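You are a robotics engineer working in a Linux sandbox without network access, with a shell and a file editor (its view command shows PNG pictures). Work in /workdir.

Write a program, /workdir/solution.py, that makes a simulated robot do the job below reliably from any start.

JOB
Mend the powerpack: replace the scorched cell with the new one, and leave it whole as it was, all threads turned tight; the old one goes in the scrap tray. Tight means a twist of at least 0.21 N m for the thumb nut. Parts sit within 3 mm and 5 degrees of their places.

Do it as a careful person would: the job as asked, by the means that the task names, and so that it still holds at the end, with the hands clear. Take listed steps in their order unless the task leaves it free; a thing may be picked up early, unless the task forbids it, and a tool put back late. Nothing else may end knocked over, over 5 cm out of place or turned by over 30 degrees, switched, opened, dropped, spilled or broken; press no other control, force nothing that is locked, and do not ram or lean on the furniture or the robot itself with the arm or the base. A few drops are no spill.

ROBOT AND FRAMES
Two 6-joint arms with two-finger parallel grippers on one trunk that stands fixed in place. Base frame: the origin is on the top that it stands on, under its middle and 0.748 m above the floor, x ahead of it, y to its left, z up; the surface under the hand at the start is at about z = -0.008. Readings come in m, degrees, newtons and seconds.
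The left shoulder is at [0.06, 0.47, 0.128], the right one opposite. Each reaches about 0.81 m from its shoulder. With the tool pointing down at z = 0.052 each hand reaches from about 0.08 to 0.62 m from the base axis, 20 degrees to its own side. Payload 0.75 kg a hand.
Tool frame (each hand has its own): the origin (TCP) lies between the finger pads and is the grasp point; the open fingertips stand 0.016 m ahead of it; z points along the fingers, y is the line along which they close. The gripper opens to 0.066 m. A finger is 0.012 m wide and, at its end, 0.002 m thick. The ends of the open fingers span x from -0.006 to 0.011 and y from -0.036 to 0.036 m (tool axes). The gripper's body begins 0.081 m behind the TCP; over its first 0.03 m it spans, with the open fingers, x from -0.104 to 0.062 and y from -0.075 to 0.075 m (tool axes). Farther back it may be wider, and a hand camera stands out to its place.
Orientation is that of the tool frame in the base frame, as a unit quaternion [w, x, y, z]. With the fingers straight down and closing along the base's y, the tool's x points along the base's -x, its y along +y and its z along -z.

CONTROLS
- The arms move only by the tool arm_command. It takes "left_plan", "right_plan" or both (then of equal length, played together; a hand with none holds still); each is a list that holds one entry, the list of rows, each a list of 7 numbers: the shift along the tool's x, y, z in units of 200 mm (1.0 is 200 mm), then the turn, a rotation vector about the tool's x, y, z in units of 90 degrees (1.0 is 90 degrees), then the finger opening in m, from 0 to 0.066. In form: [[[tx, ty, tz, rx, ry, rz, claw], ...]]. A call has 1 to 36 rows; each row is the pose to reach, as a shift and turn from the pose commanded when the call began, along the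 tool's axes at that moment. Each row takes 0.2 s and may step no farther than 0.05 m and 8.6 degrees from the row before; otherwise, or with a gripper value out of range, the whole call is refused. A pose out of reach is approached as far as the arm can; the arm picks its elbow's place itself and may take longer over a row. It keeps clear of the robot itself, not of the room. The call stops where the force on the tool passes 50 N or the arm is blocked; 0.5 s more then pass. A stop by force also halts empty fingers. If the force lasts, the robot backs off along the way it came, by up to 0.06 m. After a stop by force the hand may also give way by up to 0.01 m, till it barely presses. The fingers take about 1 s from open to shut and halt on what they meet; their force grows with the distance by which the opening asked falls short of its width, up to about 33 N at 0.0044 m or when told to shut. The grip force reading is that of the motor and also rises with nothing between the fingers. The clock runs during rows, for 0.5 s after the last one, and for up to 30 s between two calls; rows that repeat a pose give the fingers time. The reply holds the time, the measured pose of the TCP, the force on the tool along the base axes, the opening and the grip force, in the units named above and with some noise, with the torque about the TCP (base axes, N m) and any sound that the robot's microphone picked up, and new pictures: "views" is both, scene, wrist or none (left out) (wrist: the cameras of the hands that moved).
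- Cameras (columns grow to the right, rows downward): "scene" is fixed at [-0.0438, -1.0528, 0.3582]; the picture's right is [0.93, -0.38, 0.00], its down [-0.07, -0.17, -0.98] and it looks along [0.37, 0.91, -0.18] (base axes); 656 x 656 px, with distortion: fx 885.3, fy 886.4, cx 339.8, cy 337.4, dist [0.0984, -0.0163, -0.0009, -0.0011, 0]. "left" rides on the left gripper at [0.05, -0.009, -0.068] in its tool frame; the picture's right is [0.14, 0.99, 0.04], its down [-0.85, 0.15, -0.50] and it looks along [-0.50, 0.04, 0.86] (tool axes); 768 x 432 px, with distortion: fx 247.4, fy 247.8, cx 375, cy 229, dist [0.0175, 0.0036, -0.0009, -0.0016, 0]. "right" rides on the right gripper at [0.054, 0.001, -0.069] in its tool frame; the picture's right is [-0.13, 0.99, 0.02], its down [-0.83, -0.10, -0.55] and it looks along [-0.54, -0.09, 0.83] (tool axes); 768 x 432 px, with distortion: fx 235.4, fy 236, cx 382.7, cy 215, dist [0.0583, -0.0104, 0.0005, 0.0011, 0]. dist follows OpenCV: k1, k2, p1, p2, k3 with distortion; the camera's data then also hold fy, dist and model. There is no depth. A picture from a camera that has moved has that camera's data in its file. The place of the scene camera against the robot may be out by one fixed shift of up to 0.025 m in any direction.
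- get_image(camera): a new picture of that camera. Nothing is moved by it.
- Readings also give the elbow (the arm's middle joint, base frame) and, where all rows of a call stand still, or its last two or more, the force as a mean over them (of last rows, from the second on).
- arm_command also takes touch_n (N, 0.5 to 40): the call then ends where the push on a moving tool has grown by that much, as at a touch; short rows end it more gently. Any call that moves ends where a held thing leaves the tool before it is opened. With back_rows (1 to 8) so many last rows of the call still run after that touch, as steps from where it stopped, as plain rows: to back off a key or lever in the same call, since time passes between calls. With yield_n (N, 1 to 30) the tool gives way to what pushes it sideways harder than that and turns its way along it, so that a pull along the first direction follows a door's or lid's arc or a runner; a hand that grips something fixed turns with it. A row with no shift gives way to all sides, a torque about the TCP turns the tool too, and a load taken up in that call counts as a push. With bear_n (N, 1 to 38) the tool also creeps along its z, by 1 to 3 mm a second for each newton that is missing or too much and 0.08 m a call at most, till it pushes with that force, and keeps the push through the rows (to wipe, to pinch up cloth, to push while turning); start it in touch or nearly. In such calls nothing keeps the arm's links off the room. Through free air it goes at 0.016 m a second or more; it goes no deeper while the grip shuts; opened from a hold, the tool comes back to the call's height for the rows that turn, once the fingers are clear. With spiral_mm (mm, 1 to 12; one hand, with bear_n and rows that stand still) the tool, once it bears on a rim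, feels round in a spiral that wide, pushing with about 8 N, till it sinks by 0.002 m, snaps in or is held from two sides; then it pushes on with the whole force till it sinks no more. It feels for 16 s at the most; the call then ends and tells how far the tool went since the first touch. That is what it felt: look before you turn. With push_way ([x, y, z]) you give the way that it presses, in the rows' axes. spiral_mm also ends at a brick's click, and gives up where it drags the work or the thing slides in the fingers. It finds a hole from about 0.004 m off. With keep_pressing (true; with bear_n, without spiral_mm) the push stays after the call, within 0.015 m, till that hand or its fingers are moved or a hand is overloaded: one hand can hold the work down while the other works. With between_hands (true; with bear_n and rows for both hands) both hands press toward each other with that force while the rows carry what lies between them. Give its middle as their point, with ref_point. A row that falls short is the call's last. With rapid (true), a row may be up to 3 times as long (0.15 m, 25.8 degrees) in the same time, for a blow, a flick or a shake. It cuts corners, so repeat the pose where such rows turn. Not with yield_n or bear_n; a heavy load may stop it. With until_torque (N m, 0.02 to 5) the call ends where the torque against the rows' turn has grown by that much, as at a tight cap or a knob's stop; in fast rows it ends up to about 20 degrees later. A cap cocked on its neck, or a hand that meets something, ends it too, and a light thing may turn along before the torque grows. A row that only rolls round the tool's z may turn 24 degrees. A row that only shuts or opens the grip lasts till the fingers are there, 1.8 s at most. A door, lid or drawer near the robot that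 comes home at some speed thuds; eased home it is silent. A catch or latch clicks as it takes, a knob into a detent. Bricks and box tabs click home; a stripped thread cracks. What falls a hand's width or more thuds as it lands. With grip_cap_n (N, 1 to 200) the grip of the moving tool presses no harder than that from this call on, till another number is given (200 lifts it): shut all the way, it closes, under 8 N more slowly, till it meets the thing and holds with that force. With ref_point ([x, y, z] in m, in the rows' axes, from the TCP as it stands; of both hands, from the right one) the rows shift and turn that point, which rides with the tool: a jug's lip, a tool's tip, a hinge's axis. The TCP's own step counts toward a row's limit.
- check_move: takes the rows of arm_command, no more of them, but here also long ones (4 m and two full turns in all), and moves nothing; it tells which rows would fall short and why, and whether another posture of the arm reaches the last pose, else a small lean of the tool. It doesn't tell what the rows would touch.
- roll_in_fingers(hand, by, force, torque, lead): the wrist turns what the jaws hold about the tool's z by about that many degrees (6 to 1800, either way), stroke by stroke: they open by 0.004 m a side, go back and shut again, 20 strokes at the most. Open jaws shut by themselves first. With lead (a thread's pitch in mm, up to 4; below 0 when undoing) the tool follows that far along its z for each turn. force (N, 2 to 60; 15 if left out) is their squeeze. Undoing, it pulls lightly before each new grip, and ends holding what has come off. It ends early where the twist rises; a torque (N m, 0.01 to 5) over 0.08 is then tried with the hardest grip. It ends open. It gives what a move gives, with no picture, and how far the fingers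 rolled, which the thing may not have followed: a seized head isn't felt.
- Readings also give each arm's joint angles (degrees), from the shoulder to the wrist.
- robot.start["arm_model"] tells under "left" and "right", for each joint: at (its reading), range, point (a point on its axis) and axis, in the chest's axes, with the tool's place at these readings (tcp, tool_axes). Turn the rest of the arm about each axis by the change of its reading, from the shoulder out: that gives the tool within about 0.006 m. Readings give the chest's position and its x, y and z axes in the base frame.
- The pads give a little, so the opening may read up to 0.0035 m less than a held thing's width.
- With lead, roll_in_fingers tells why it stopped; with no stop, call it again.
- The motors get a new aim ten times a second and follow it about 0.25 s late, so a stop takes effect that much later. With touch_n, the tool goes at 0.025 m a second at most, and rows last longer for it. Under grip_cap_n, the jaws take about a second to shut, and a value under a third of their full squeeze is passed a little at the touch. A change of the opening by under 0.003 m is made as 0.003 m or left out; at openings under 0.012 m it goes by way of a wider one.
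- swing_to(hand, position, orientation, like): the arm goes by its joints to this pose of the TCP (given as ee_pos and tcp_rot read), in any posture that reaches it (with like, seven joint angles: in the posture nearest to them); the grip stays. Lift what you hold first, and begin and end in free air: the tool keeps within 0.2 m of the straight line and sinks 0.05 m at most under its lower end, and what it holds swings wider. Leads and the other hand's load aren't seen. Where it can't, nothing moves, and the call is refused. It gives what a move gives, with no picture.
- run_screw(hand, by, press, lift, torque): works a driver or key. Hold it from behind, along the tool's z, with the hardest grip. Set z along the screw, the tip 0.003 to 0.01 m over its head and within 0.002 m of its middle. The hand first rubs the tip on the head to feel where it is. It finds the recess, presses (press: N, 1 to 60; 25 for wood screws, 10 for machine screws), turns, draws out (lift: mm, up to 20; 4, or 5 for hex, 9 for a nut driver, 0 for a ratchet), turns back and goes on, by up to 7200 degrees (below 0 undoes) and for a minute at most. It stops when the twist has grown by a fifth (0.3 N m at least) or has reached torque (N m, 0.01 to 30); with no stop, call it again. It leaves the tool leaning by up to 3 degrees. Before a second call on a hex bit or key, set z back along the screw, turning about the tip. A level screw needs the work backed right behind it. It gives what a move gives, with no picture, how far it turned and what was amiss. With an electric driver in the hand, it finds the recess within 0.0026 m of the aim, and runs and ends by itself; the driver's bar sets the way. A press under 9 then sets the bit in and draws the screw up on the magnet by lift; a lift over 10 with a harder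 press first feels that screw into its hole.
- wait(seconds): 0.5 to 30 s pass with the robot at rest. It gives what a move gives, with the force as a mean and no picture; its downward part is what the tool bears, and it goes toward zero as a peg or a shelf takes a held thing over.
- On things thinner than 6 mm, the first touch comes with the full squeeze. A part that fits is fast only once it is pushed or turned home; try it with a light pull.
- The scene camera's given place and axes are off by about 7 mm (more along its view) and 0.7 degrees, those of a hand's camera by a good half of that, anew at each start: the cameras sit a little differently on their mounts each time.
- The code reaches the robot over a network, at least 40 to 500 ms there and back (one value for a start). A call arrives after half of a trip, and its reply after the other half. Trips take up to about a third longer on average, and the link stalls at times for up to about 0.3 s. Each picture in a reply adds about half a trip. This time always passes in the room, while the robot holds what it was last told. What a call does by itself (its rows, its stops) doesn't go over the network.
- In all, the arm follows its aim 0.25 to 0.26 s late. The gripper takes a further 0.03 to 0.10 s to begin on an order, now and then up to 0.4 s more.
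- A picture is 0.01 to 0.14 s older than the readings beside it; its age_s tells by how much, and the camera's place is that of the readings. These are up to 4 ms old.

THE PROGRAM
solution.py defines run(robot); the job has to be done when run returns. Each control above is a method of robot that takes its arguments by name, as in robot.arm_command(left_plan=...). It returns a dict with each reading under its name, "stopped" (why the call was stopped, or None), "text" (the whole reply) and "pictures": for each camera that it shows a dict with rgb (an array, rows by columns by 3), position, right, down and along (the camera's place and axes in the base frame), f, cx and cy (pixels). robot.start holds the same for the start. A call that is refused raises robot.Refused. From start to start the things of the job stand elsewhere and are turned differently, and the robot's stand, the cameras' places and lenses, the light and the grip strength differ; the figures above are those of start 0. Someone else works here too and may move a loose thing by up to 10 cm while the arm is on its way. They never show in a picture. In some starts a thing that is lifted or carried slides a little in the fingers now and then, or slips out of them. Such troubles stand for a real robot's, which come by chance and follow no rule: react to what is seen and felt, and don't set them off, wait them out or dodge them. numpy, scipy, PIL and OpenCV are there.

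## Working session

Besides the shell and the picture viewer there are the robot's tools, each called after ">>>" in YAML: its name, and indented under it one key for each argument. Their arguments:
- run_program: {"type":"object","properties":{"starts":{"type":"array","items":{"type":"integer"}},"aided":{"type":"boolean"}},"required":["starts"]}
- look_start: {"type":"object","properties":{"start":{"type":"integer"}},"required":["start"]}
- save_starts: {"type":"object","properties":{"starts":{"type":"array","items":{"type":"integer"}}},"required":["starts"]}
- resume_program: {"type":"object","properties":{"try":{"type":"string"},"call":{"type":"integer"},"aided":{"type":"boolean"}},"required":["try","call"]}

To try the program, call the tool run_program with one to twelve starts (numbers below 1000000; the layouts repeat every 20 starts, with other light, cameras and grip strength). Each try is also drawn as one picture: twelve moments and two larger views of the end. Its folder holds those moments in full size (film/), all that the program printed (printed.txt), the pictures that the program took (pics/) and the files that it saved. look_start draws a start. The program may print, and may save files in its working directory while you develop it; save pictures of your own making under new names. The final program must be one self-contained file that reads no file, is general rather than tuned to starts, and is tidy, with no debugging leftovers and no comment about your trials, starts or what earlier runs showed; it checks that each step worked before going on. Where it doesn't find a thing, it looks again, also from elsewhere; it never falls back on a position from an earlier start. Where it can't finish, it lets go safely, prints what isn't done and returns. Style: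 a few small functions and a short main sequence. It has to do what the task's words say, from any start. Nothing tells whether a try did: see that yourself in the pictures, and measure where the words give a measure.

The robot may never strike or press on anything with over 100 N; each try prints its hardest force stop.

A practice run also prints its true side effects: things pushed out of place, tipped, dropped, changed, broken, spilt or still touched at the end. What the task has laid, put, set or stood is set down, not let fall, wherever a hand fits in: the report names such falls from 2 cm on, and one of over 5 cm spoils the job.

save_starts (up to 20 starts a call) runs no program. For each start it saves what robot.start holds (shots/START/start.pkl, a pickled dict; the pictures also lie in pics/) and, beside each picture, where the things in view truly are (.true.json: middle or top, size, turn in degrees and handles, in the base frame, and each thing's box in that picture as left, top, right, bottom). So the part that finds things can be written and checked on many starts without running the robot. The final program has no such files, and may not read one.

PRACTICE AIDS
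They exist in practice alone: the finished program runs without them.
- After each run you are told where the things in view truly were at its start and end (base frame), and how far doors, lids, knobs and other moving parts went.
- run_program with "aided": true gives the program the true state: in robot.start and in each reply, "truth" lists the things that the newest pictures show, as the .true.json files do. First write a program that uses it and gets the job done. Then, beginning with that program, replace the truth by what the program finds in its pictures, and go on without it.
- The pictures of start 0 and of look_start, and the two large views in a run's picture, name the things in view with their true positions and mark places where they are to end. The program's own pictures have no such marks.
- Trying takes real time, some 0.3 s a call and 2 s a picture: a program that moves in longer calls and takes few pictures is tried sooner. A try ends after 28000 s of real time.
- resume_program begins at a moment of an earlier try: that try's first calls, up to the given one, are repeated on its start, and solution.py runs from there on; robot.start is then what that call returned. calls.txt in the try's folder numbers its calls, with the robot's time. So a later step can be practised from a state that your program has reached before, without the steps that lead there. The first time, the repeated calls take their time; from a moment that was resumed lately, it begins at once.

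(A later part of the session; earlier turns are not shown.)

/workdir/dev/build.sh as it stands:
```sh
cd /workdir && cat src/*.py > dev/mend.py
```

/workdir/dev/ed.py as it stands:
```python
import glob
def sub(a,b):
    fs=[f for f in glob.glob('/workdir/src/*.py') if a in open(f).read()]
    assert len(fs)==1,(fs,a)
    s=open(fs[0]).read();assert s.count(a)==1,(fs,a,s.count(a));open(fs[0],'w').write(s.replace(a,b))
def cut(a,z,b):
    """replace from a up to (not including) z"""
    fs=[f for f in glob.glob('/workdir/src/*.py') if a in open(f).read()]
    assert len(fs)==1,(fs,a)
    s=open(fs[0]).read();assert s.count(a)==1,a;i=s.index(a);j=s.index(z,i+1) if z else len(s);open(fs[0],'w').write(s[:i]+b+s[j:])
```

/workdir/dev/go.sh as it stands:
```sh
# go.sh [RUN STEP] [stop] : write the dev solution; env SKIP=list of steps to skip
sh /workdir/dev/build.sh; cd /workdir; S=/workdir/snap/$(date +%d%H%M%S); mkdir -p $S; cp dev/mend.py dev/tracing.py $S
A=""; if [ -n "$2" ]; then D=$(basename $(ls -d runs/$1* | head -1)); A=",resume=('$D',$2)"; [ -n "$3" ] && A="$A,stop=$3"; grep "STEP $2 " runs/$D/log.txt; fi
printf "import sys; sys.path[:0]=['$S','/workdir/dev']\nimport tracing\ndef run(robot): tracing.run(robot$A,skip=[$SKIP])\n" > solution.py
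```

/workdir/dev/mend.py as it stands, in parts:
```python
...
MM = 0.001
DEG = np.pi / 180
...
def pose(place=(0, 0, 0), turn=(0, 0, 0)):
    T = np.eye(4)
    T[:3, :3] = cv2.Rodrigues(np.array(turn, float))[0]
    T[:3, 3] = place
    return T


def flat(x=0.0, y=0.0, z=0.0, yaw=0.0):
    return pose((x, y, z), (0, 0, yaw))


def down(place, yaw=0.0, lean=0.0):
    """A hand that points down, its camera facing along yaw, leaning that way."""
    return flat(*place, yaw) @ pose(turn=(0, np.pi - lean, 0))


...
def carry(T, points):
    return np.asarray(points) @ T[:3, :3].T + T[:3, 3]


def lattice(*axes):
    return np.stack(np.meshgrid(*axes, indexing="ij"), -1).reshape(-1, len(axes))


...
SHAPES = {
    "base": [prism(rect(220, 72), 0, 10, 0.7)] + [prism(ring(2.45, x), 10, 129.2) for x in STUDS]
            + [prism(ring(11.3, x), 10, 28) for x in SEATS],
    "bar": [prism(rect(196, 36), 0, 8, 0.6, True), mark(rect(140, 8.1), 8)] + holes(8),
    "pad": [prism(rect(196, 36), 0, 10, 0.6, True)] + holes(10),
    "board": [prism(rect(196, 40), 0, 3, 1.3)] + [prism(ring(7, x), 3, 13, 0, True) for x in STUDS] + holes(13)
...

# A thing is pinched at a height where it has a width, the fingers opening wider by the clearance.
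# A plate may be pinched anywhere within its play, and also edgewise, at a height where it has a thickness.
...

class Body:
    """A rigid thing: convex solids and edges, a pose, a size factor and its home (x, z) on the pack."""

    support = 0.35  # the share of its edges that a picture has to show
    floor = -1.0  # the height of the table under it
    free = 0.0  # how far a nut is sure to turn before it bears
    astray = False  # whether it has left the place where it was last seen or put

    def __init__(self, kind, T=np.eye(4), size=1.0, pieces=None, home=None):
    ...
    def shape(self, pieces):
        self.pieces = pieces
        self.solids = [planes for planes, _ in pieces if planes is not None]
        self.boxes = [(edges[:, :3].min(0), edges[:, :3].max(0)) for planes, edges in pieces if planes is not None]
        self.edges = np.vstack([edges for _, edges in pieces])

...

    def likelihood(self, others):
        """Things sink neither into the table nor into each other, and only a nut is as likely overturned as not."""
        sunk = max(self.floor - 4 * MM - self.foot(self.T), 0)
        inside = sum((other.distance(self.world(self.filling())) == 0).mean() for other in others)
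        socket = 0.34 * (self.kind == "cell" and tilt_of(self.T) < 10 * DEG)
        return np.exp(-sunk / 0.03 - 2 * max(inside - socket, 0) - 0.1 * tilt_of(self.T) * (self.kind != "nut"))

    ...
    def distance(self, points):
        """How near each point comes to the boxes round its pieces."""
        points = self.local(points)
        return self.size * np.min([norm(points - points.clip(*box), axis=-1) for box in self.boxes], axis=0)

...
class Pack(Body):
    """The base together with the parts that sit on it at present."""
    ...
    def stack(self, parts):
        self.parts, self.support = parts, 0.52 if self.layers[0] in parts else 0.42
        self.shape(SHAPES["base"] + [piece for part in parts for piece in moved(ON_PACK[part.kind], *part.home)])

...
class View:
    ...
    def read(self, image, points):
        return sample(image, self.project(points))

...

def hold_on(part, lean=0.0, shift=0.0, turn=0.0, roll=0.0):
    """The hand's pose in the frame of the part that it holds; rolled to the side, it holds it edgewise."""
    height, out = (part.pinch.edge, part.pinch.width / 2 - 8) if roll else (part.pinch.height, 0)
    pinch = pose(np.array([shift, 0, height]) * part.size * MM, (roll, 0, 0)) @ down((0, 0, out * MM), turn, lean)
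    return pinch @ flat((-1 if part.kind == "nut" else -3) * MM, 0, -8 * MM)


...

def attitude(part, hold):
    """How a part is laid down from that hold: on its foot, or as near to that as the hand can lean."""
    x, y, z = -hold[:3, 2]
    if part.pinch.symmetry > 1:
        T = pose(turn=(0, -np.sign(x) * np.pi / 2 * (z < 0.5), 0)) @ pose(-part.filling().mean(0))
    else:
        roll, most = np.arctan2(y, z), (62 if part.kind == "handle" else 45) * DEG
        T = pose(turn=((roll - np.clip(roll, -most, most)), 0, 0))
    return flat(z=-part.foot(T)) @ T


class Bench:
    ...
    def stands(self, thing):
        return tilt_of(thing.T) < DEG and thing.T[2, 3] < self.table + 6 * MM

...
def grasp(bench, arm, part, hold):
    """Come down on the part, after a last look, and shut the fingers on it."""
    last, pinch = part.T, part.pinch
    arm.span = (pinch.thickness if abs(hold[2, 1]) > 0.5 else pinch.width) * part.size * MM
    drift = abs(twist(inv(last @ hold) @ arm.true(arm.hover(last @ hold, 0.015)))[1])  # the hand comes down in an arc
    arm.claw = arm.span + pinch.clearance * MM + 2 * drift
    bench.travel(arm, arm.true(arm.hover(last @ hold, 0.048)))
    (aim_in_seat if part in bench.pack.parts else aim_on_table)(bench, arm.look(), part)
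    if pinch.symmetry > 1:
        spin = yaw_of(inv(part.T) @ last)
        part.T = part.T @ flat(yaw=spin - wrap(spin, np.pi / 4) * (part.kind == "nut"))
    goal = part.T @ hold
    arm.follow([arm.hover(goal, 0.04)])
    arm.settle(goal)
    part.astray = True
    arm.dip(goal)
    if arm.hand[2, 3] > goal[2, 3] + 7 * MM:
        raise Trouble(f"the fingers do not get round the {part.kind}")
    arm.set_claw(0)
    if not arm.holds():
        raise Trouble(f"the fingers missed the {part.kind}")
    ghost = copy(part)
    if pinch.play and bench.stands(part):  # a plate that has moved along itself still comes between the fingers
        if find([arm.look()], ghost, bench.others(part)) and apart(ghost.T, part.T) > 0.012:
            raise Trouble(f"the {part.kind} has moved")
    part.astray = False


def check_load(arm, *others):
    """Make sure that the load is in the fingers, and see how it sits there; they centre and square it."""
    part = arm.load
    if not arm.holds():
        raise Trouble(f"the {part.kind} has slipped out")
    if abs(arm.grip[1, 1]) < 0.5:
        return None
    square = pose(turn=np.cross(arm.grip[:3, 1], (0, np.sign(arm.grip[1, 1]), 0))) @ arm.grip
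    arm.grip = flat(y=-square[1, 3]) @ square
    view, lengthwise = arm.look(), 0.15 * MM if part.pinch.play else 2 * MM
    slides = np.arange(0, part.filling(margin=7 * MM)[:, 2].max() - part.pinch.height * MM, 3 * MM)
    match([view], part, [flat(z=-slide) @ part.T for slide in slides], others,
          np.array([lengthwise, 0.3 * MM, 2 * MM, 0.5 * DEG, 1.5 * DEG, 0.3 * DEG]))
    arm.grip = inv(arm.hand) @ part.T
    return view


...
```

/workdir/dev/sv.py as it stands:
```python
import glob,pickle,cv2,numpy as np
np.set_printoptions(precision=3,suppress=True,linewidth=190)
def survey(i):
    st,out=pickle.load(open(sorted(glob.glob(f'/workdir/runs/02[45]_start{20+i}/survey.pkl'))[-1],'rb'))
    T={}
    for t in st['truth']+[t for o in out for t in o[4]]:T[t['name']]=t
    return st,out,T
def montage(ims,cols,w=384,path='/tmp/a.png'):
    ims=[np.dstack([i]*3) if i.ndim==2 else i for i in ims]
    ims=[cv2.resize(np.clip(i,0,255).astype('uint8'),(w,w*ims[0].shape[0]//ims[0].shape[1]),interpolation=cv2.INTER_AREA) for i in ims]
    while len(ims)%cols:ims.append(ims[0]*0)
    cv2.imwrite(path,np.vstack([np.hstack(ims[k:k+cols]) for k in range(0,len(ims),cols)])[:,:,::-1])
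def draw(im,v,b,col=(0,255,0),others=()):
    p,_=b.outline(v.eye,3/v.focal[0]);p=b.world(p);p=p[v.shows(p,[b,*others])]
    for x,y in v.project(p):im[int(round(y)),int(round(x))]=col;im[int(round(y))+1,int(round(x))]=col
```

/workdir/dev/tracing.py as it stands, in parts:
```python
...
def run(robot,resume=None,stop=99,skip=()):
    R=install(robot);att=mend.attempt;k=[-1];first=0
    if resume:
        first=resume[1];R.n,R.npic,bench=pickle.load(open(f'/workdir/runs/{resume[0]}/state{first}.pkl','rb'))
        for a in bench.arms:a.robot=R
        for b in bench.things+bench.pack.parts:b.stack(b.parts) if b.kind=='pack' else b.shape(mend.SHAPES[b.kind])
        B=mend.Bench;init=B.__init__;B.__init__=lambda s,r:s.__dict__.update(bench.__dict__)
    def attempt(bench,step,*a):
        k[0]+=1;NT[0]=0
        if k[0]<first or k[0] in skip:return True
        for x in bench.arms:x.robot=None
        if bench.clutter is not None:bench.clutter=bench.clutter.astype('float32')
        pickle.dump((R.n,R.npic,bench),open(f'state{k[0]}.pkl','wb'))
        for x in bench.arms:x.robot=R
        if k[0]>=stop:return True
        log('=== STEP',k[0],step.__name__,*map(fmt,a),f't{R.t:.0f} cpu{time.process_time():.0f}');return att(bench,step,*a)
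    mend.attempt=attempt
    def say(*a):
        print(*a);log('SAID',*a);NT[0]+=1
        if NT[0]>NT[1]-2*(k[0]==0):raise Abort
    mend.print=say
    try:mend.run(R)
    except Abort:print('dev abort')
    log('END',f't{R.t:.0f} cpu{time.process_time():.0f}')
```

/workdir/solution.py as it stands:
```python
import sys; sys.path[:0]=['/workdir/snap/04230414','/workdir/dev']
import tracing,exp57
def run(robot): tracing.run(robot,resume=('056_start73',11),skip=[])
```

```bash
cd /workdir/dev; python - <<E
s=open('tracing.py').read()
s=s.replace("for b in bench.things+bench.pack.parts:b.stack(b.parts) if b.kind=='pack' else b.shape(mend.SHAPES[b.kind])","for b in bench.things+bench.pack.parts+bench.fixtures:\n            b.stack(b.parts) if b.kind=='pack' else b.shape(mend.SHAPES[b.kind])\n            if b.floor>-1:b.floor=bench.table")
open('tracing.py','w').write(s)
E
cd ..; sh dev/go.sh 056_start73 11; sed -i 's/^import tracing/import tracing,exp57/' solution.py; cat solution.py
```

```text
[318 p76]  === STEP 11 put_on bar t1014 cpu167
import sys; sys.path[:0]=['/workdir/snap/04232014','/workdir/dev']
import tracing,exp57
def run(robot): tracing.run(robot,resume=('056_start73',11),skip=[])
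```

>>> resume_program:
  try: "056_start73"
  call: 318
  aided: true

```text
start 73: the program ran to its end; ended at 1376 s after 148 calls; force stops 0; side effects: none; picture: runs/058_start73/film.png
truly, at the start (base frame, m): powerpack base middle [0.128, 0.121, 0.053], turned -102.0 degrees; cell middle [0.145, -0.073, 0.022], turned 95.0 degrees; pack hood middle [0.128, 0.121, 0.048], turned -102.0 degrees; carrying handle middle [0.128, 0.121, 0.111], turned -102.0 degrees; thumb nut middle [0.145, 0.203, 0.11], turned -102.0 degrees; thumb nut middle [0.111, 0.04, 0.11], turned -102.0 degrees; pack scrap top [0.412, -0.201, -0.005], turned -74.0 degrees; leaflet middle [0.456, 0.143, 0.123], turned -94.0 degrees; scrap tray middle [0.412, -0.201, 0.006], turned -74.0 degrees
truly, at the end (base frame, m): powerpack base middle [0.125, 0.121, 0.053], turned -102.0 degrees; cell middle [0.138, 0.179, 0.032], turned -102.0 degrees; cell middle [0.133, 0.155, 0.032], turned -102.0 degrees; cell middle [0.128, 0.132, 0.032], turned -102.0 degrees; cell middle [0.123, 0.109, 0.032], turned -102.0 degrees; cell middle [0.118, 0.086, 0.032], turned -102.0 degrees; cell middle [0.113, 0.063, 0.032], turned 80.0 degrees; contact bar middle [0.247, -0.038, -0.005], turned -60.0 degrees; spacer pad middle [0.265, 0.072, -0.004], turned -60.0 degrees; charging board middle [0.235, 0.244, -0.002], turned -29.0 degrees; pack hood middle [0.246, 0.399, 0.038], turned 29.0 degrees; carrying handle middle [0.338, 0.523, 0.008], turned 30.0 degrees; thumb nut middle [0.478, 0.489, 0.0], turned 67.0 degrees; thumb nut middle [0.429, 0.469, 0.0], turned 65.0 degrees; scorched cell middle [0.418, -0.197, 0.026], turned -146.0 degrees; pack scrap top [0.412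, -0.201, -0.005], turned -74.0 degrees
held 22 0.0199 [246. 225.  37. -30.   7.]
held 30 0.0276 [244. 217.  41. -30.   8.]
board 0 6 True way [ 1.8 24.9] hand [ 3.2 20.   0.1] part [ 4. 20.  0.  0.  0.] [4.4, -6.8, 5.9]
pad 0 6 True way [  7.1 -24. ] hand [  9.5 -27.1  -0.2] part [ 10. -28.   0.   0.   0.] [-4.9, 10.3, 7.3]
bar 0 6 True way [  7.1 -24. ] hand [  9.6 -26.6   0.1] part [ 10. -27.   0.   0.   0.] [-5.5, 15.4, 4.2]
bar 25 6 True way [  7.1 -24. ] hand [  9.  -26.6   0.2] part [  9. -28.   0.   0.   0.] [-3.9, 12.3, 4.2]
bar 0 3 True way [-10.4  22.7] hand [-9.3 21.7 -0.2] part [-8. 20.  0.  0.  0.] [7.1, -17.8, -1.1]
nut 0 6 True way [  7.1 -24. ] hand [ 12.  -20.4   0.2] part [ 12. -20.   0.   1.   0.] [-9.1, 2.7, 8.4]
handle 0 6 True way [-24.7   3.5] hand [-20.    3.4  -0.2] part [-20.   4.   0.   0.   0.] [10.1, -0.1, 7.4]
hood there is no room for the hand
dev abort
```

```bash
cd /workdir; for d in runs/056_start*; do echo "== $d"; grep -n "SAID" $d/log.txt | cut -c1-150; done; cat dev/sum.py; grep -c . runs/058_start73/log.txt; grep -v "match" runs/058_start73/log.txt | head -60 | cut -c1-170
```

```text
== runs/056_start61
== runs/056_start64
== runs/056_start67
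== runs/056_start69
147:[202 p51]  SAID take off board: stopped in row 18 (left hand): the held thing left the tool; the commanded pose is now the measured one
== runs/056_start70
366:[417 p102]  SAID put on board: stopped in row 20 (left hand): the held thing left the tool; the commanded pose is now the measured one
412:[464 p115]  SAID put on hood: stopped in row 6 (left hand): the held thing left the tool; the commanded pose is now the measured one
446:[525 p137]  SAID put on hood: there is no room for the hand
451:[528 p138]  SAID put on hood: there is no room for the hand
456:[530 p139]  SAID put on hood: there is no room for the hand
== runs/056_start71
== runs/056_start73
348:[419 p98]  SAID put on board: stopped in row 4 (left hand): the held thing left the tool; the commanded pose is now the measured one
362:[432 p104]  SAID put on board: the board has moved
369:[436 p106]  SAID put on board: there is no room for the hand
376:[440 p108]  SAID put on board: there is no room for the hand
== runs/056_start74
374:[413 p103]  SAID put on handle: stopped in row 7 (left hand): the held thing left the tool; the commanded pose is now the measured one
== runs/056_start75
== runs/056_start76
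== runs/056_start78
== runs/056_start79
147:[207 p51]  SAID take off board: stopped in row 27 (left hand): the held thing left the tool; the commanded pose is now the measured one
347:[414 p99]  SAID put on pad: the pad does not come to rest where it should
422:[491 p116]  SAID put on board: stopped in row 6 (left hand): the held thing left the tool; the commanded pose is now the measured one
446:[517 p123]  SAID put on board: stopped in row 24 (left hand): the held thing left the tool; the commanded pose is now the measured one
449:[518 p123]  SAID put on board: there is no room for the hand
452:[518 p123]  SAID put on board: there is no room for the hand
# sum.py RUN : a short account of a traced run
import sys,glob,re
for pat in sys.argv[1:]:
  for d in sorted(glob.glob(f'/workdir/runs/{pat}*')):
    L=open(d+'/log.txt').read().split('\n');print('##',d[14:]);steps=[]
    for l in L:
        if '=== STEP' in l:steps.append([l])
        elif steps:steps[-1].append(l)
    for S in steps:
        T='\n'.join(S);h=re.sub(r'\s+',' ',S[0].replace('=== STEP','')).split(' cpu')[0]
        sc={}
        for k,s in re.findall(r'match ([a-z ]+) (\d\.\d\d)',T):sc[k]=min(sc.get(k,9),float(s))
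        low={k:s for k,s in sc.items() if s<{'pack':.62,'stud':.6}.get(k,.55)}
        tq=re.findall(r'stroke (-?\d+) tq (\S+) free (\S+)',T);o=[]
        if low:o.append(f'LOW{low}')
        if tq:o.append('tq '+' '.join(t[1] for t in (tq[-4:] if tq[0][0][0]=='-' else [t for t in tq if t[0]=='22']))+(f' free{tq[-1][2]} max{max([0]+[float(t[1]) for t in tq[:-4]])}' if tq[0][0][0]=='-' else ''))
        if '> enter' in T:
            E=T.split('> enter')[-1].split('slide')[0].split('stroke')[0];n=E.count('dip');w=E.count('wiggle')
            if n>1 or w:o.append(f'pecks{n} wig{w}')
        cl=re.findall(r'check_load x(\S+) z(\S+) pitch(\S+)',T)
        if cl:
            z=[float(c[1]) for c in cl];x=[float(c[0]) for c in cl];p=[float(c[2]) for c in cl]
            if max(z)>11 or min(z)<5.5 or max(x)-min(x)>3:o.append(f'x{min(x)}..{max(x)} z{min(z)}..{max(z)} p{min(p)}..{max(p)}')
        o+=[re.sub(r'\s+SAID [a-z ]*:','',l) for l in S if 'SAID' in l]
        if T.count('> seek'):o.append(f'seek{T.count("> seek")}')
        if 'leant' in T:o.append('LEANT')
        if o:print(h,*o)
    print(L[-2][:80])
101
[318 p76]  === STEP 11 put_on bar t0 cpu0
[318 p76]  > locate  left board t0
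[321 p77]  > grasp  left board [-16.1   0.   19.   -0. ] t1021
[330 p78]   settle [0.7 0.1 0.  0.5 0.1 0. ]
[332 p78]   dip [ 0.  -0.3  0.3  0.5  0.1  0.2] lag0.02
[333 p78]   set_claw gap 0.0199
[334 p79]  > lift  left t1052
[336 p80]   check_load x-16.7 z7.3 pitch0.8
[337 p81]  > lay  left [240.6 236.1  -6.    0.    0.  -29.8] t1056
[339 p82]   check_load x-16.8 z7.4 pitch0.8
[340 p82]   > set_down left [240.6 236.1  -6.    0.    0.  -29.8] 0.012 t1060
[341 p82]    dip [ 1.2 -1.2  0.5 -0.2 -0.1  0.2] lag1.46
[342 p82]  > locate  left board t1066
[345 p83]  > grasp  left board [-49.4   0.   19.   -0. ] t1070
[351 p84]   settle [-0.1 -0.2  0.   0.3 -0.3 -0.2]
[353 p84]   dip [ 1.6 -0.7 -0.7  0.1 -0.2  0.7] lag-0.01
[354 p84]   set_claw gap 0.0276
[355 p85]  > lift  left t1094
[357 p86]   check_load x-47.9 z6.7 pitch0.2
[358 p87]  > lay  left [238.5 229.4  -5.8   0.    0.  -29.4] t1099
[360 p88]   check_load x-48.0 z6.9 pitch0.3
[361 p88]   > set_down left [238.5 229.4  -5.8   0.    0.  -29.4] 0.012 t1104
[362 p88]    dip [-0.5  1.  -0.2  0.2  0.2  0.5] lag1.65
[363 p88]  > locate  left board t1111
[374 p90]  settle [-0.4  0.2 -0.   0.4  0.4  0.3]
[375 p90]  dip [-0.3 -0.8 -0.1  0.4  0.3  0.4] lag1.33
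[379 p91]  > locate  left pad t1150
[386 p93]  settle [-0.3  0.2 -0.   0.5  0.3 -0.1]
[387 p93]  dip [ 0.9 -0.5 -0.7  0.4  0.2 -0.2] lag1.01
[391 p94]  > locate  left bar t1179
[399 p96]  settle [ 0.2  0.2  0.   0.3 -0.2  0.1]
[400 p96]  dip [ 0.1 -0.8 -0.5  0.4 -0.1  0.2] lag0.69
[404 p97]  > locate  left bar t1207
[412 p99]  settle [ 0.1  0.4 -0.   0.9  0.2 -0. ]
[413 p99]  dip [ 1.3 -0.3  1.5  0.6  0.1  0.1] lag1.08
[417 p100]  > locate  left bar t1236
[427 p102]  settle [ 1.   0.5 -0.   0.3  0.1  0.1]
[428 p102]  dip [ 0.3  0.3 -0.3  0.2  0.1  0.1] lag0.99
[432 p103]  > locate  left nut t1269
[440 p105]  settle [-0.   0.1  0.   0.7  0.2 -0.1]
[441 p105]  dip [ 0.9  0.2 -0.9  0.5  0.3 -0.1] lag1.00
[445 p106]  > locate  left handle t1302
[450 p108]  settle [ 0.1 -0.1 -0.   0.  -0.2  0.2]
[451 p108]  dip [-1.  -0.3 -0.9  0.  -0.1  0.2] lag1.37
[455 p109]  > locate  left hood t1330
[457 p110]   > seek  hood t1337
[466 p115]  END t1376 cpu38
```

```bash
cd /workdir; for s in 61 69 70 73; do echo "== $s"; awk '/STEP 12/{f=1} /STEP 13/{f=0} f' runs/056_start$s/log.txt | grep -E "match|check_load|dip|enter" | cut -c1-150 | tr -s ' ' | head -36; done; cat dev/rm.py
```

```text
== 61
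[337 p85] match pack 0.92 c1.00 d [-0. 0.3 0.4 0.2 0.3 -0. ] err[8.6 6.5 2.7] tilt0 
[337 p85] match pack 0.92 c1.00 d [0. 0. 0. 0. 0.1 0. ] err[8.5 6.4 2.4] tilt0 
[339 p86] match pad 0.96 c1.00 d [-2.1 -0.1 0. -0. 0. -0.3] err[ 5. 10.2 3. ] tilt0 
[339 p86] match pad 0.96 c1.00 d [ 0. -0. 0. -0. 0. -0.] err[ 5. 10.2 3. ] tilt0 
[341 p87] match pad 0.96 c1.00 d [ 0.9 0.1 -0.2 -0. 0.1 0. ] err[5.8 9.9 2.6] tilt0 
[341 p87] match pad 0.96 c1.00 d [ 0.1 -0. 0. -0. 0.1 -0. ] err[5.9 9.8 2.6] tilt0 
[344 p87] dip [-0.6 0.4 -0.2 -0. 0.1 0. ] lag-0.21
[347 p88] match pad 0.90 c1.00 d [ 0.1 0. -0.5 -0.1 -0.2 0. ] err[5.2 9.5 2.4] tilt6 
[347 p88] check_load x1.5 z8.4 pitch0.5
[349 p89] match pad 0.92 c1.00 d [ 0. 0. -0.1 -0.1 -0. 0.1] err[9.2 6.2 2.9] tilt0 
[349 p89] check_load x1.5 z8.6 pitch0.5
[349 p89] > enter left pack [ 162.2 45.1 129.2 -0. -0. -102.2] .. t1111
[351 p89] dip [-0.4 0.1 -1.5 0.2 -0.1 0. ] lag0.65
[352 p90] match pad 0.93 c1.00 d [ 0. 0. 0. 0. -0.4 0.1] err[8.7 6.2 2.3] tilt0 
[352 p90] check_load x1.5 z8.6 pitch0.9
[354 p90] dip [-0.4 1.1 -0.8 0.5 0.1 0.1] lag0.74
[355 p91] match pad 0.93 c1.00 d [ 0. 0. 0. -0. -0.6 0. ] err[8.5 6. 2. ] tilt0 
[355 p91] check_load x1.6 z8.5 pitch1.5
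[358 p91] dip [-0.1 -1.3 -0.9 0.5 0.2 0.2] lag0.75
[359 p92] match pad 0.92 c1.00 d [ 0.1 0. 0. 0. -0.6 0. ] err[9.3 6.7 1.9] tilt0 
[359 p92] check_load x1.6 z8.5 pitch2.2
[362 p92] dip [ -0.5 -0.2 -10.7 1.2 0.2 -0. ] lag-0.49
[363 p93] match pad 0.93 c1.00 d [ 0.1 0. 0. -0. -0. 0. ] err[9.5 6.5 2.4] tilt2 
[363 p93] check_load x1.6 z8.5 pitch2.2
[365 p93] dip [-0. -0.5 -1.1 1. 0.2 0.1] lag1.07
== 69
[362 p91] match pack 0.94 c1.00 d [ 0.1 0.1 0.2 -0.3 0.3 0. ] err[-4.9 -7. -0.9] tilt0 
[362 p91] match pack 0.94 c1.00 d [-0.1 -0. 0.1 -0. 0.1 0. ] err[-4.9 -7. -1. ] tilt0 
[364 p92] match pad 0.98 c1.00 d [ 0.6 0. 0.3 0. 0.2 -0.2] err[-1.2 -7.9 -0.4] tilt0 
[364 p92] match pad 0.98 c1.00 d [ 0. -0. 0.1 0. 0.1 0. ] err[-1.2 -7.9 -0.5] tilt0 
[366 p93] match pad 0.97 c1.00 d [-1. -0.3 -0.2 -0. 0.1 0. ] err[-2.1 -8.2 -0.3] tilt0 
[366 p93] match pad 0.97 c1.00 d [ 0.1 -0. 0. -0. 0.1 0. ] err[-2.1 -8.2 -0.4] tilt0 
[371 p93] dip [ 0.7 -0.3 -0.8 0.1 0.5 0.1] lag-0.18
[374 p94] match pad 0.94 c1.00 d [ 0. 0.2 0.2 -0.1 0.1 -0.1] err[-1.5 -8.2 0.1] tilt6 
[374 p94] check_load x3.6 z7.3 pitch0.4
[376 p95] match pad 0.96 c1.00 d [ 0. 0.2 -3.8 -0.2 0.1 -0. ] err[-4.4 -8. 0.9] tilt1 
[376 p95] check_load x3.5 z11.2 pitch0.3
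[376 p95] > enter left pack [317. 85.6 130.9 0. 0. 62.5] .. t1180
[378 p95] dip [-0. -0.2 0.2 0.1 -0.1 -0.1] lag0.80
[379 p96] match pad 0.95 c1.00 d [ 0. 0.2 0.1 -0.1 0. -0. ] err[-5. -8.6 1.1] tilt0 
[379 p96] check_load x3.5 z11.1 pitch0.3
[381 p96] dip [0.2 0.3 0.1 0.1 0.1 0. ] lag0.75
[382 p97] match pad 0.95 c1.00 d [ 0. 0.2 0. -0. -0. -0. ] err[-4.8 -8.1 0.9] tilt0 
[382 p97] check_load x3.5 z11.1 pitch0.3
[385 p97] dip [ 0.5 0.1 -6. 0.6 0.7 0.3] lag0.06
[386 p98] match pad 0.92 c1.00 d [ 0.1 0.1 0.1 -0.2 -3.9 0. ] err[-5. -8. 0.7] tilt4 
[386 p98] check_load x4.1 z11.0 pitch4.2
[388 p98] dip [ 0. 0.1 -11.4 0.8 1. 0.2] lag-0.26
[389 p99] match pad 0.94 c1.00 d [ 0. 0.2 0. -0.1 2.1 0.1] err[-4.9 -8. 0.9] tilt2 
[389 p99] check_load x3.7 z11.0 pitch2.2
[391 p99] dip [-0.1 -1.6 -0.2 0.5 0.4 -0.1] lag1.38
== 70
[360 p89] match pack 0.96 c1.00 d [-1.3 -0.7 0.1 0.4 0.2 0. ] err[-4.2 0.4 0.8] tilt0 
[360 p89] match pack 0.96 c1.00 d [-0.1 0. 0.1 0. 0.1 0. ] err[-4.2 0.4 0.7] tilt0 
[362 p90] match pad 0.98 c1.00 d [-0.4 0.2 0.6 0. 0.1 0.3] err[-3.3 -1.7 1.8] tilt0 
[362 p90] match pad 0.98 c1.00 d [ 0. -0. 0. 0. 0. 0.] err[-3.2 -1.7 1.8] tilt0 
[364 p91] match pad 0.98 c1.00 d [ 0.2 -0.1 0.3 -0. 0.1 0. ] err[-3.1 -1.8 2.2] tilt0 
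[364 p91] match pad 0.98 c1.00 d [ 0.1 -0. 0. -0. 0.1 0. ] err[-3. -1.8 2.1] tilt0 
[367 p91] dip [-0.2 0.9 -0. -0.2 -0.1 0.2] lag0.05
[370 p92] match pad 0.97 c1.00 d [ 0. 0.1 -0.4 -0. 0.1 -0.1] err[-3.2 -1.8 2.7] tilt9 
[370 p92] check_load x2.8 z8.3 pitch-0.2
[372 p93] match pad 0.96 c1.00 d [ 0. 0.1 -0. -0. 0. -0.1] err[-3.4 -1.6 1.8] tilt0 
[372 p93] check_load x2.8 z8.4 pitch-0.2
[372 p93] > enter left pack [ 208.3 76.5 138. -0. -0. -125.4] .. t1190
[375 p93] dip [ 0.6 0. -0.6 -0.2 0. 0.1] lag0.81
[376 p94] match pad 0.96 c1.00 d [ 0. 0.1 -0. 0. 0.2 -0.1] err[-3.1 -1.5 2.4] tilt0 
[376 p94] check_load x2.7 z8.4 pitch-0.4
[379 p94] dip [ 1.1 0. -0.1 -0.5 -0.4 0. ] lag0.93
[380 p95] match pad 0.96 c1.00 d [ 0. 0.1 0. -0. 0.3 -0.1] err[-3.3 -0.9 1.6] tilt1 
[380 p95] check_load x2.7 z8.4 pitch-0.7
[383 p95] dip [ 0.5 -0.9 0. -0.3 0. -0.1] lag0.93
[384 p96] match pad 0.95 c1.00 d [ 0. 0.1 0. -0. 0.3 -0.1] err[-3.8 -1.2 1.9] tilt0 
[384 p96] check_load x2.6 z8.3 pitch-1.0
[388 p96] dip [ 0.1 0.1 -0.3 -0.2 0.1 0.1] lag0.98
[389 p97] match pad 0.97 c1.00 d [ 0. 0.1 0.2 -0. -2.9 0. ] err[-4.2 -1.8 6.1] tilt3 
[389 p97] check_load x3.1 z8.2 pitch2.0
[393 p97] dip [ 0.4 0.2 -7.2 0.7 0.4 0.2] lag0.02
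[394 p98] match pad 0.97 c1.00 d [ 0. 0.1 0. -0. 0.1 0.1] err[-3.1 -1.8 1.7] tilt1 
[394 p98] check_load x3.1 z8.1 pitch1.9
[396 p98] dip [ 0.5 0.1 -0.1 0.7 0.2 0.1] lag1.46
== 73
[343 p83] match pack 0.92 c1.00 d [-1.2 0.4 0.9 0.6 0.2 0. ] err[1.9 0.5 0.7] tilt0 
[343 p83] match pack 0.93 c1.00 d [-0.1 0. 0.1 0. 0.1 -0. ] err[1.9 0.5 0.7] tilt0 
[345 p84] match pad 0.96 c1.00 d [-0.2 -1.2 2.8 0. 0. 0.1] err[ 3.3 -0.2 3.4] tilt0 
[345 p84] match pad 0.96 c1.00 d [-0.2 0. 0.2 0. 0. 0. ] err[3.2 0. 3.6] tilt0 
[347 p85] match pad 0.95 c1.00 d [-0.1 0.6 0.1 0. 0. 0. ] err[3.6 0.4 3.8] tilt0 
[347 p85] match pad 0.95 c1.00 d [0. 0. 0. 0. 0. 0.] err[3.6 0.4 3.8] tilt0 
[352 p85] dip [ 0.6 0.5 -2.2 0.5 0.3 -0. ] lag-0.36
[355 p86] match pad 0.91 c1.00 d [ 0. 0.1 -0.5 0. -0.4 0. ] err[3.6 1.4 2.5] tilt5 
[355 p86] check_load x2.5 z6.5 pitch1.1
[357 p87] match pad 0.93 c1.00 d [ 0.1 0.1 -0.1 0. -0.1 0. ] err[2. 1. 2.3] tilt0 
[357 p87] check_load x2.5 z6.6 pitch1.1
[357 p87] > enter left pack [ 126.3 121.3 117. -0. -0. -101.9] .. t1099
[365 p87] dip [ 0.7 -0.3 -1. 0.8 0.2 -0.1] lag0.86
[366 p88] match pad 0.90 c1.00 d [ 0.1 0.1 0.2 0. -1.2 0. ] err[3. 1. 2.2] tilt1 
[366 p88] check_load x2.7 z6.5 pitch2.4
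[368 p88] dip [ 0.2 0.8 -0.3 0.3 -0. -0.1] lag1.00
[369 p89] match pad 0.90 c1.00 d [ 0.1 0.1 0. 0. -0.6 0. ] err[3.1 0.6 2.2] tilt0 
[369 p89] check_load x2.7 z6.4 pitch3.0
[373 p89] dip [ 0.1 0.5 -0.3 0.9 0.6 0.2] lag0.86
[374 p90] match pad 0.89 c1.00 d [ 0.1 0.1 0.1 0. -1.1 -0. ] err[2.3 0.5 2.1] tilt1 
[374 p90] check_load x2.8 z6.3 pitch4.1
[377 p90] dip [ 0.4 -0.4 -0.8 0.2 0.2 0.1] lag0.71
[378 p91] match pad 0.90 c1.00 d [ 0.1 0.1 0. 0. -0.4 -0. ] err[2.9 0.2 1.5] tilt0 
[378 p91] check_load x2.8 z6.3 pitch4.5
[384 p91] dip [ 0.7 -0.3 -0.5 0.8 0.4 0.3] lag0.78
[385 p92] match pad 0.90 c1.00 d [ 0.1 0.1 0.1 0. -0.9 -0. ] err[2.7 1.2 2. ] tilt1 
[385 p92] check_load x3.0 z6.2 pitch5.4
[388 p92] dip [ 0.5 -0.5 -0.4 1. 0.3 0. ] lag0.49
[389 p93] match pad 0.89 c1.00 d [ 0.1 0.1 -0. 0. -1.2 -0.1] err[2.6 1.1 2. ] tilt1 
[389 p93] check_load x3.1 z6.3 pitch6.6
[392 p93] dip [ 0.2 -0.6 -0.4 0.4 0.2 -0.1] lag0.95
[393 p94] match pad 0.90 c1.00 d [ 0.1 0.1 0. -0. -0.6 -0.1] err[2.7 1. 2. ] tilt1 
[393 p94] check_load x3.1 z6.2 pitch7.2
[400 p94] dip [-0.7 -0.4 -6.3 1.8 0.8 0.2] lag0.06
[401 p95] match pad 0.90 c1.00 d [ 0.1 0.1 -0. -0. 0.1 -0.2] err[2.8 0.3 3.5] tilt3 
[401 p95] check_load x3.1 z6.2 pitch7.1
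"""offline re-match harness"""
import sys,os
from sv import *
import mend
from mend import *
np.set_printoptions(precision=1)
NAMES={'pack':'base','old cell':'scorch'}
def load(run,n):
    d=glob.glob(f'/workdir/runs/{run}*')[0];f=open(f'{d}/ov/{n}.pkl','rb');D=pickle.load(f);ms=[]
    while 1:
        try:ms.append(pickle.load(f))
        except EOFError:break
    D['run']=run;return D,ms
def mkview(D,tab=1):
    v=View(dict(D['pic'],rgb=cv2.imdecode(D['png'],1)),D['T']);v.q,v.gap,v.truth,v.hand=D['q'],D['gap'],D['truth'],D['hand']
    v.blinds=[Body('fingers',D['hand'],pieces=fingers(D['gap'])[0])]
    if tab:
        key=D['run'],D['side']
        if D.get('table') is None and key not in TAB:
            r={'030':'028','033':'032'}.get(D['run'],D['run']);TAB[key]=table_colour([mkview(d,0) for d,_ in[load(r,n) for n in range(1,19)] if d['side']==D['side']])
        v.table=TAB[key] if D.get('table') is None else D['table']
    return v
TAB={}
def fresh(b):
    if b.kind=='pack':b.stack(b.parts)
    else:b.shape(SHAPES[b.kind])
def matches(run,kinds):
    d=glob.glob(f'/workdir/runs/{run}*')[0]
    for n in sorted(int(os.path.basename(p)[:-4]) for p in glob.glob(d+'/ov/*.pkl')):
        D,ms=load(run,n)
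        for m in ms:
            if m[0].kind in kinds:yield n,mkview(D),m
def tru(v,b):
    ts=[t for t in v.truth if NAMES.get(b.kind,b.kind) in t['name']]
    return min(ts,key=lambda t:norm(t['centre'][:2]-b.T[:2,3])) if ts else None
def err(v,b):
    t=tru(v,b)
    return np.full(3,np.nan) if t is None else (carry(b.T,(0,0,HEIGHT[b.kind]*b.size/2e3))-t['centre'])*1e3
HEIGHT={'pack':129.5,'cell':65,'old cell':65,'nut':16.5,'bar':8,'pad':10,'board':13,'hood':99,'handle':34,'tray':29}
def state(run,k):
    S=pickle.load(open(glob.glob(f'/workdir/runs/{run}*')[0]+f'/state{k}.pkl','rb'));B=S[2]
    for b in B.things+B.pack.parts:fresh(b)
    for a in B.arms:a.limits[4,0]=8*DEG
    B.fixtures=[Body("mast",pose(B.right.errors[6:9]/2))]+[Body("arm's foot",flat(*(arm.shoulder+arm.errors[6:9])[:2])) for arm in B.arms]
    return S
def recarve(run):
    n,p,B=state(run,1);B.carve([mkview(load(run,k)[0]) for k in range(1,p+1)]);return B.clutter.astype('float32')
def cmap(B,extra=()):
    H=(B.clutter<0).sum(2)
    im=cv2.applyColorMap(np.clip(H*16,0,255).astype('uint8'),cv2.COLORMAP_JET)[:,:,::-1]
    im=cv2.resize(im,None,fx=6,fy=6,interpolation=cv2.INTER_NEAREST).copy()
    def px(p):return int((p[1]-AXES[1][0])/VOXEL*6+3),int((p[0]-AXES[0][0])/VOXEL*6+3)
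    for t in B.things+list(extra):
        c=t.world(t.filling((2,2,1),0))[[0,1,3,2]];cv2.polylines(im,[np.array([px(x) for x in c])],True,(255,255,255) if t in B.things else (255,0,255),1)
    return im[::-1,::-1]
```

```bash
cd /workdir/dev; cp -r ../src ../src_bak_058; python - <<'E'
from ed import *
cut('# A thing is pinched at a height','class Body:','''# A thing is pinched at a height, the fingers first opening wider by the clearance.
# A plate may be pinched at several places along it, and also edgewise, at another height.
# The board is too thin for a firm hold, so it is taken by one of its components.
Pinch = namedtuple("Pinch", "height clearance symmetry places edge", defaults=(1, (0,), 0))
PINCHES = {
    "bar": Pinch(8.5, 16, 1, (0, 32, -32, 65, -65), 4), "pad": Pinch(10, 16, 1, (0, 32, -32, 65, -65), 5),
    "board": Pinch(11, 16, 1, (-20, 20, -55, 55), 5.5), "handle": Pinch(23, 18, 1, (0, 23, -23, 48, -48), 28),
    "hood": Pinch(76, 14, 1, (0, 20, -20, 40, -40)), "pack": Pinch(90, 14), "nut": Pinch(10.5, 9, 8),
    "cell": Pinch(44, 22, 18), "old cell": Pinch(44, 22, 18),
}


''')
sub('''    def likelihood(self, others):''','''    def extent(self, hold):
        """From where to where it reaches between the fingertips of a hand that holds it so."""
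        points = lattice([3 * MM], np.arange(-0.04, 0.04, 0.1 * MM), np.arange(-4, 15) * MM)
        return np.quantile(points[self.distance(carry(self.T @ hold, points)) == 0, 1], (0, 1))

    def likelihood(self, others):''')
cut('def hold_on(part','def attitude(','''def hold_on(part, lean=0.0, place=0, turn=0.0, roll=0.0):
    """The hand's pose in the frame of the part that it holds; rolled to the side, it holds it edgewise."""
    height, out = (part.pinch.edge, part.edges[:, 1].max() - 8 * MM) if roll else (part.pinch.height, 0)
    pinch = pose(np.array([part.pinch.places[place], 0, height]) * part.size * MM, (roll, 0, 0))
    return pinch @ down((0, 0, out), turn, lean) @ flat((-1 if part.kind == "nut" else -3) * MM, 0, -8 * MM)


def all_holds(part):
    """The holds on a part as it lies, those first that bring it nearest to standing."""
    if part.pinch.symmetry > 1:
        return [hold_on(part, lean) for lean in np.radians([25, 0, -25, 45, -45, 90, -90, 135, -135])]
    leans, rolls = np.radians([0, 25, -25, 45, -45, 180]), np.radians([0, 90, -90] if part.pinch.edge else [0])
    ways = product(range(len(part.pinch.places)), leans, (0, np.pi), rolls)
    holds = [hold_on(part, lean, place, *rest) for place, lean, *rest in ways]
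    return [hold for hold in holds if abs((part.T @ hold)[2, 1]) < 0.72 and abs(part.extent(hold).mean()) < 2 * MM]


''')
sub('''    arm.span = (pinch.thickness if abs(hold[2, 1]) > 0.5 else pinch.width) * part.size * MM
''','''    arm.span = np.ptp(part.extent(hold))
''')
sub("if pinch.play and bench.stands(part):","if part in bench.pack.layers and bench.stands(part):")
sub("0.15 * MM if part.pinch.play else 2 * MM","2 * MM if part.pinch.symmetry > 1 else 0.15 * MM")
E
sh build.sh; grep -n "\.play\b\|\.width\|thickness" mend.py | grep -v "self.play\|arm.play"; python - <<'E'
from rm import *
import time
for k in PINCHES:
    b=Pack() if k=='pack' else Body(k)
    t=time.time();print(k,np.ptp(b.extent(hold_on(b)))*1e3,np.ptp(b.extent(hold_on(b,25*DEG)))*1e3,end=' | ')
    for r in (0,90,180):
        b.T=pose(turn=(r*DEG,0,0))
        if k!='pack':print(sorted({round(np.ptp(b.extent(h))*1e3,1).item() for h in all_holds(b)}),len(all_holds(b)),end=' ')
    print(f'{time.time()-t:.2f}')
E
```

```text
bar 35.90000000000103 35.90000000000103 | [35.9] 60 [7.9] 120 [35.9] 60 0.71
pad 35.90000000000103 35.90000000000103 | [35.9] 60 [9.9] 120 [35.9] 60 0.71
board 21.900000000000627 21.900000000000627 | [21.9, 29.9, 39.9] 48 [10.0, 12.1] 96 [21.9, 29.9, 39.9] 48 2.01
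handle 23.900000000000684 23.900000000000684 | [23.9] 60 [11.5] 72 [23.9] 60 1.90
hood 55.900000000001604 55.900000000001604 | [55.9] 60 [] 0 [55.9] 60 0.40
pack 55.900000000001604 55.900000000001604 | 0.03
nut 26.60000000000076 26.60000000000076 | [26.6] 9 [26.6] 9 [26.6] 9 0.04
cell 17.80000000000051 17.80000000000051 | [17.8] 9 [17.8] 9 [17.8] 9 0.02
old cell 17.80000000000051 17.80000000000051 | [17.8] 9 [17.8] 9 [17.8] 9 0.02
```

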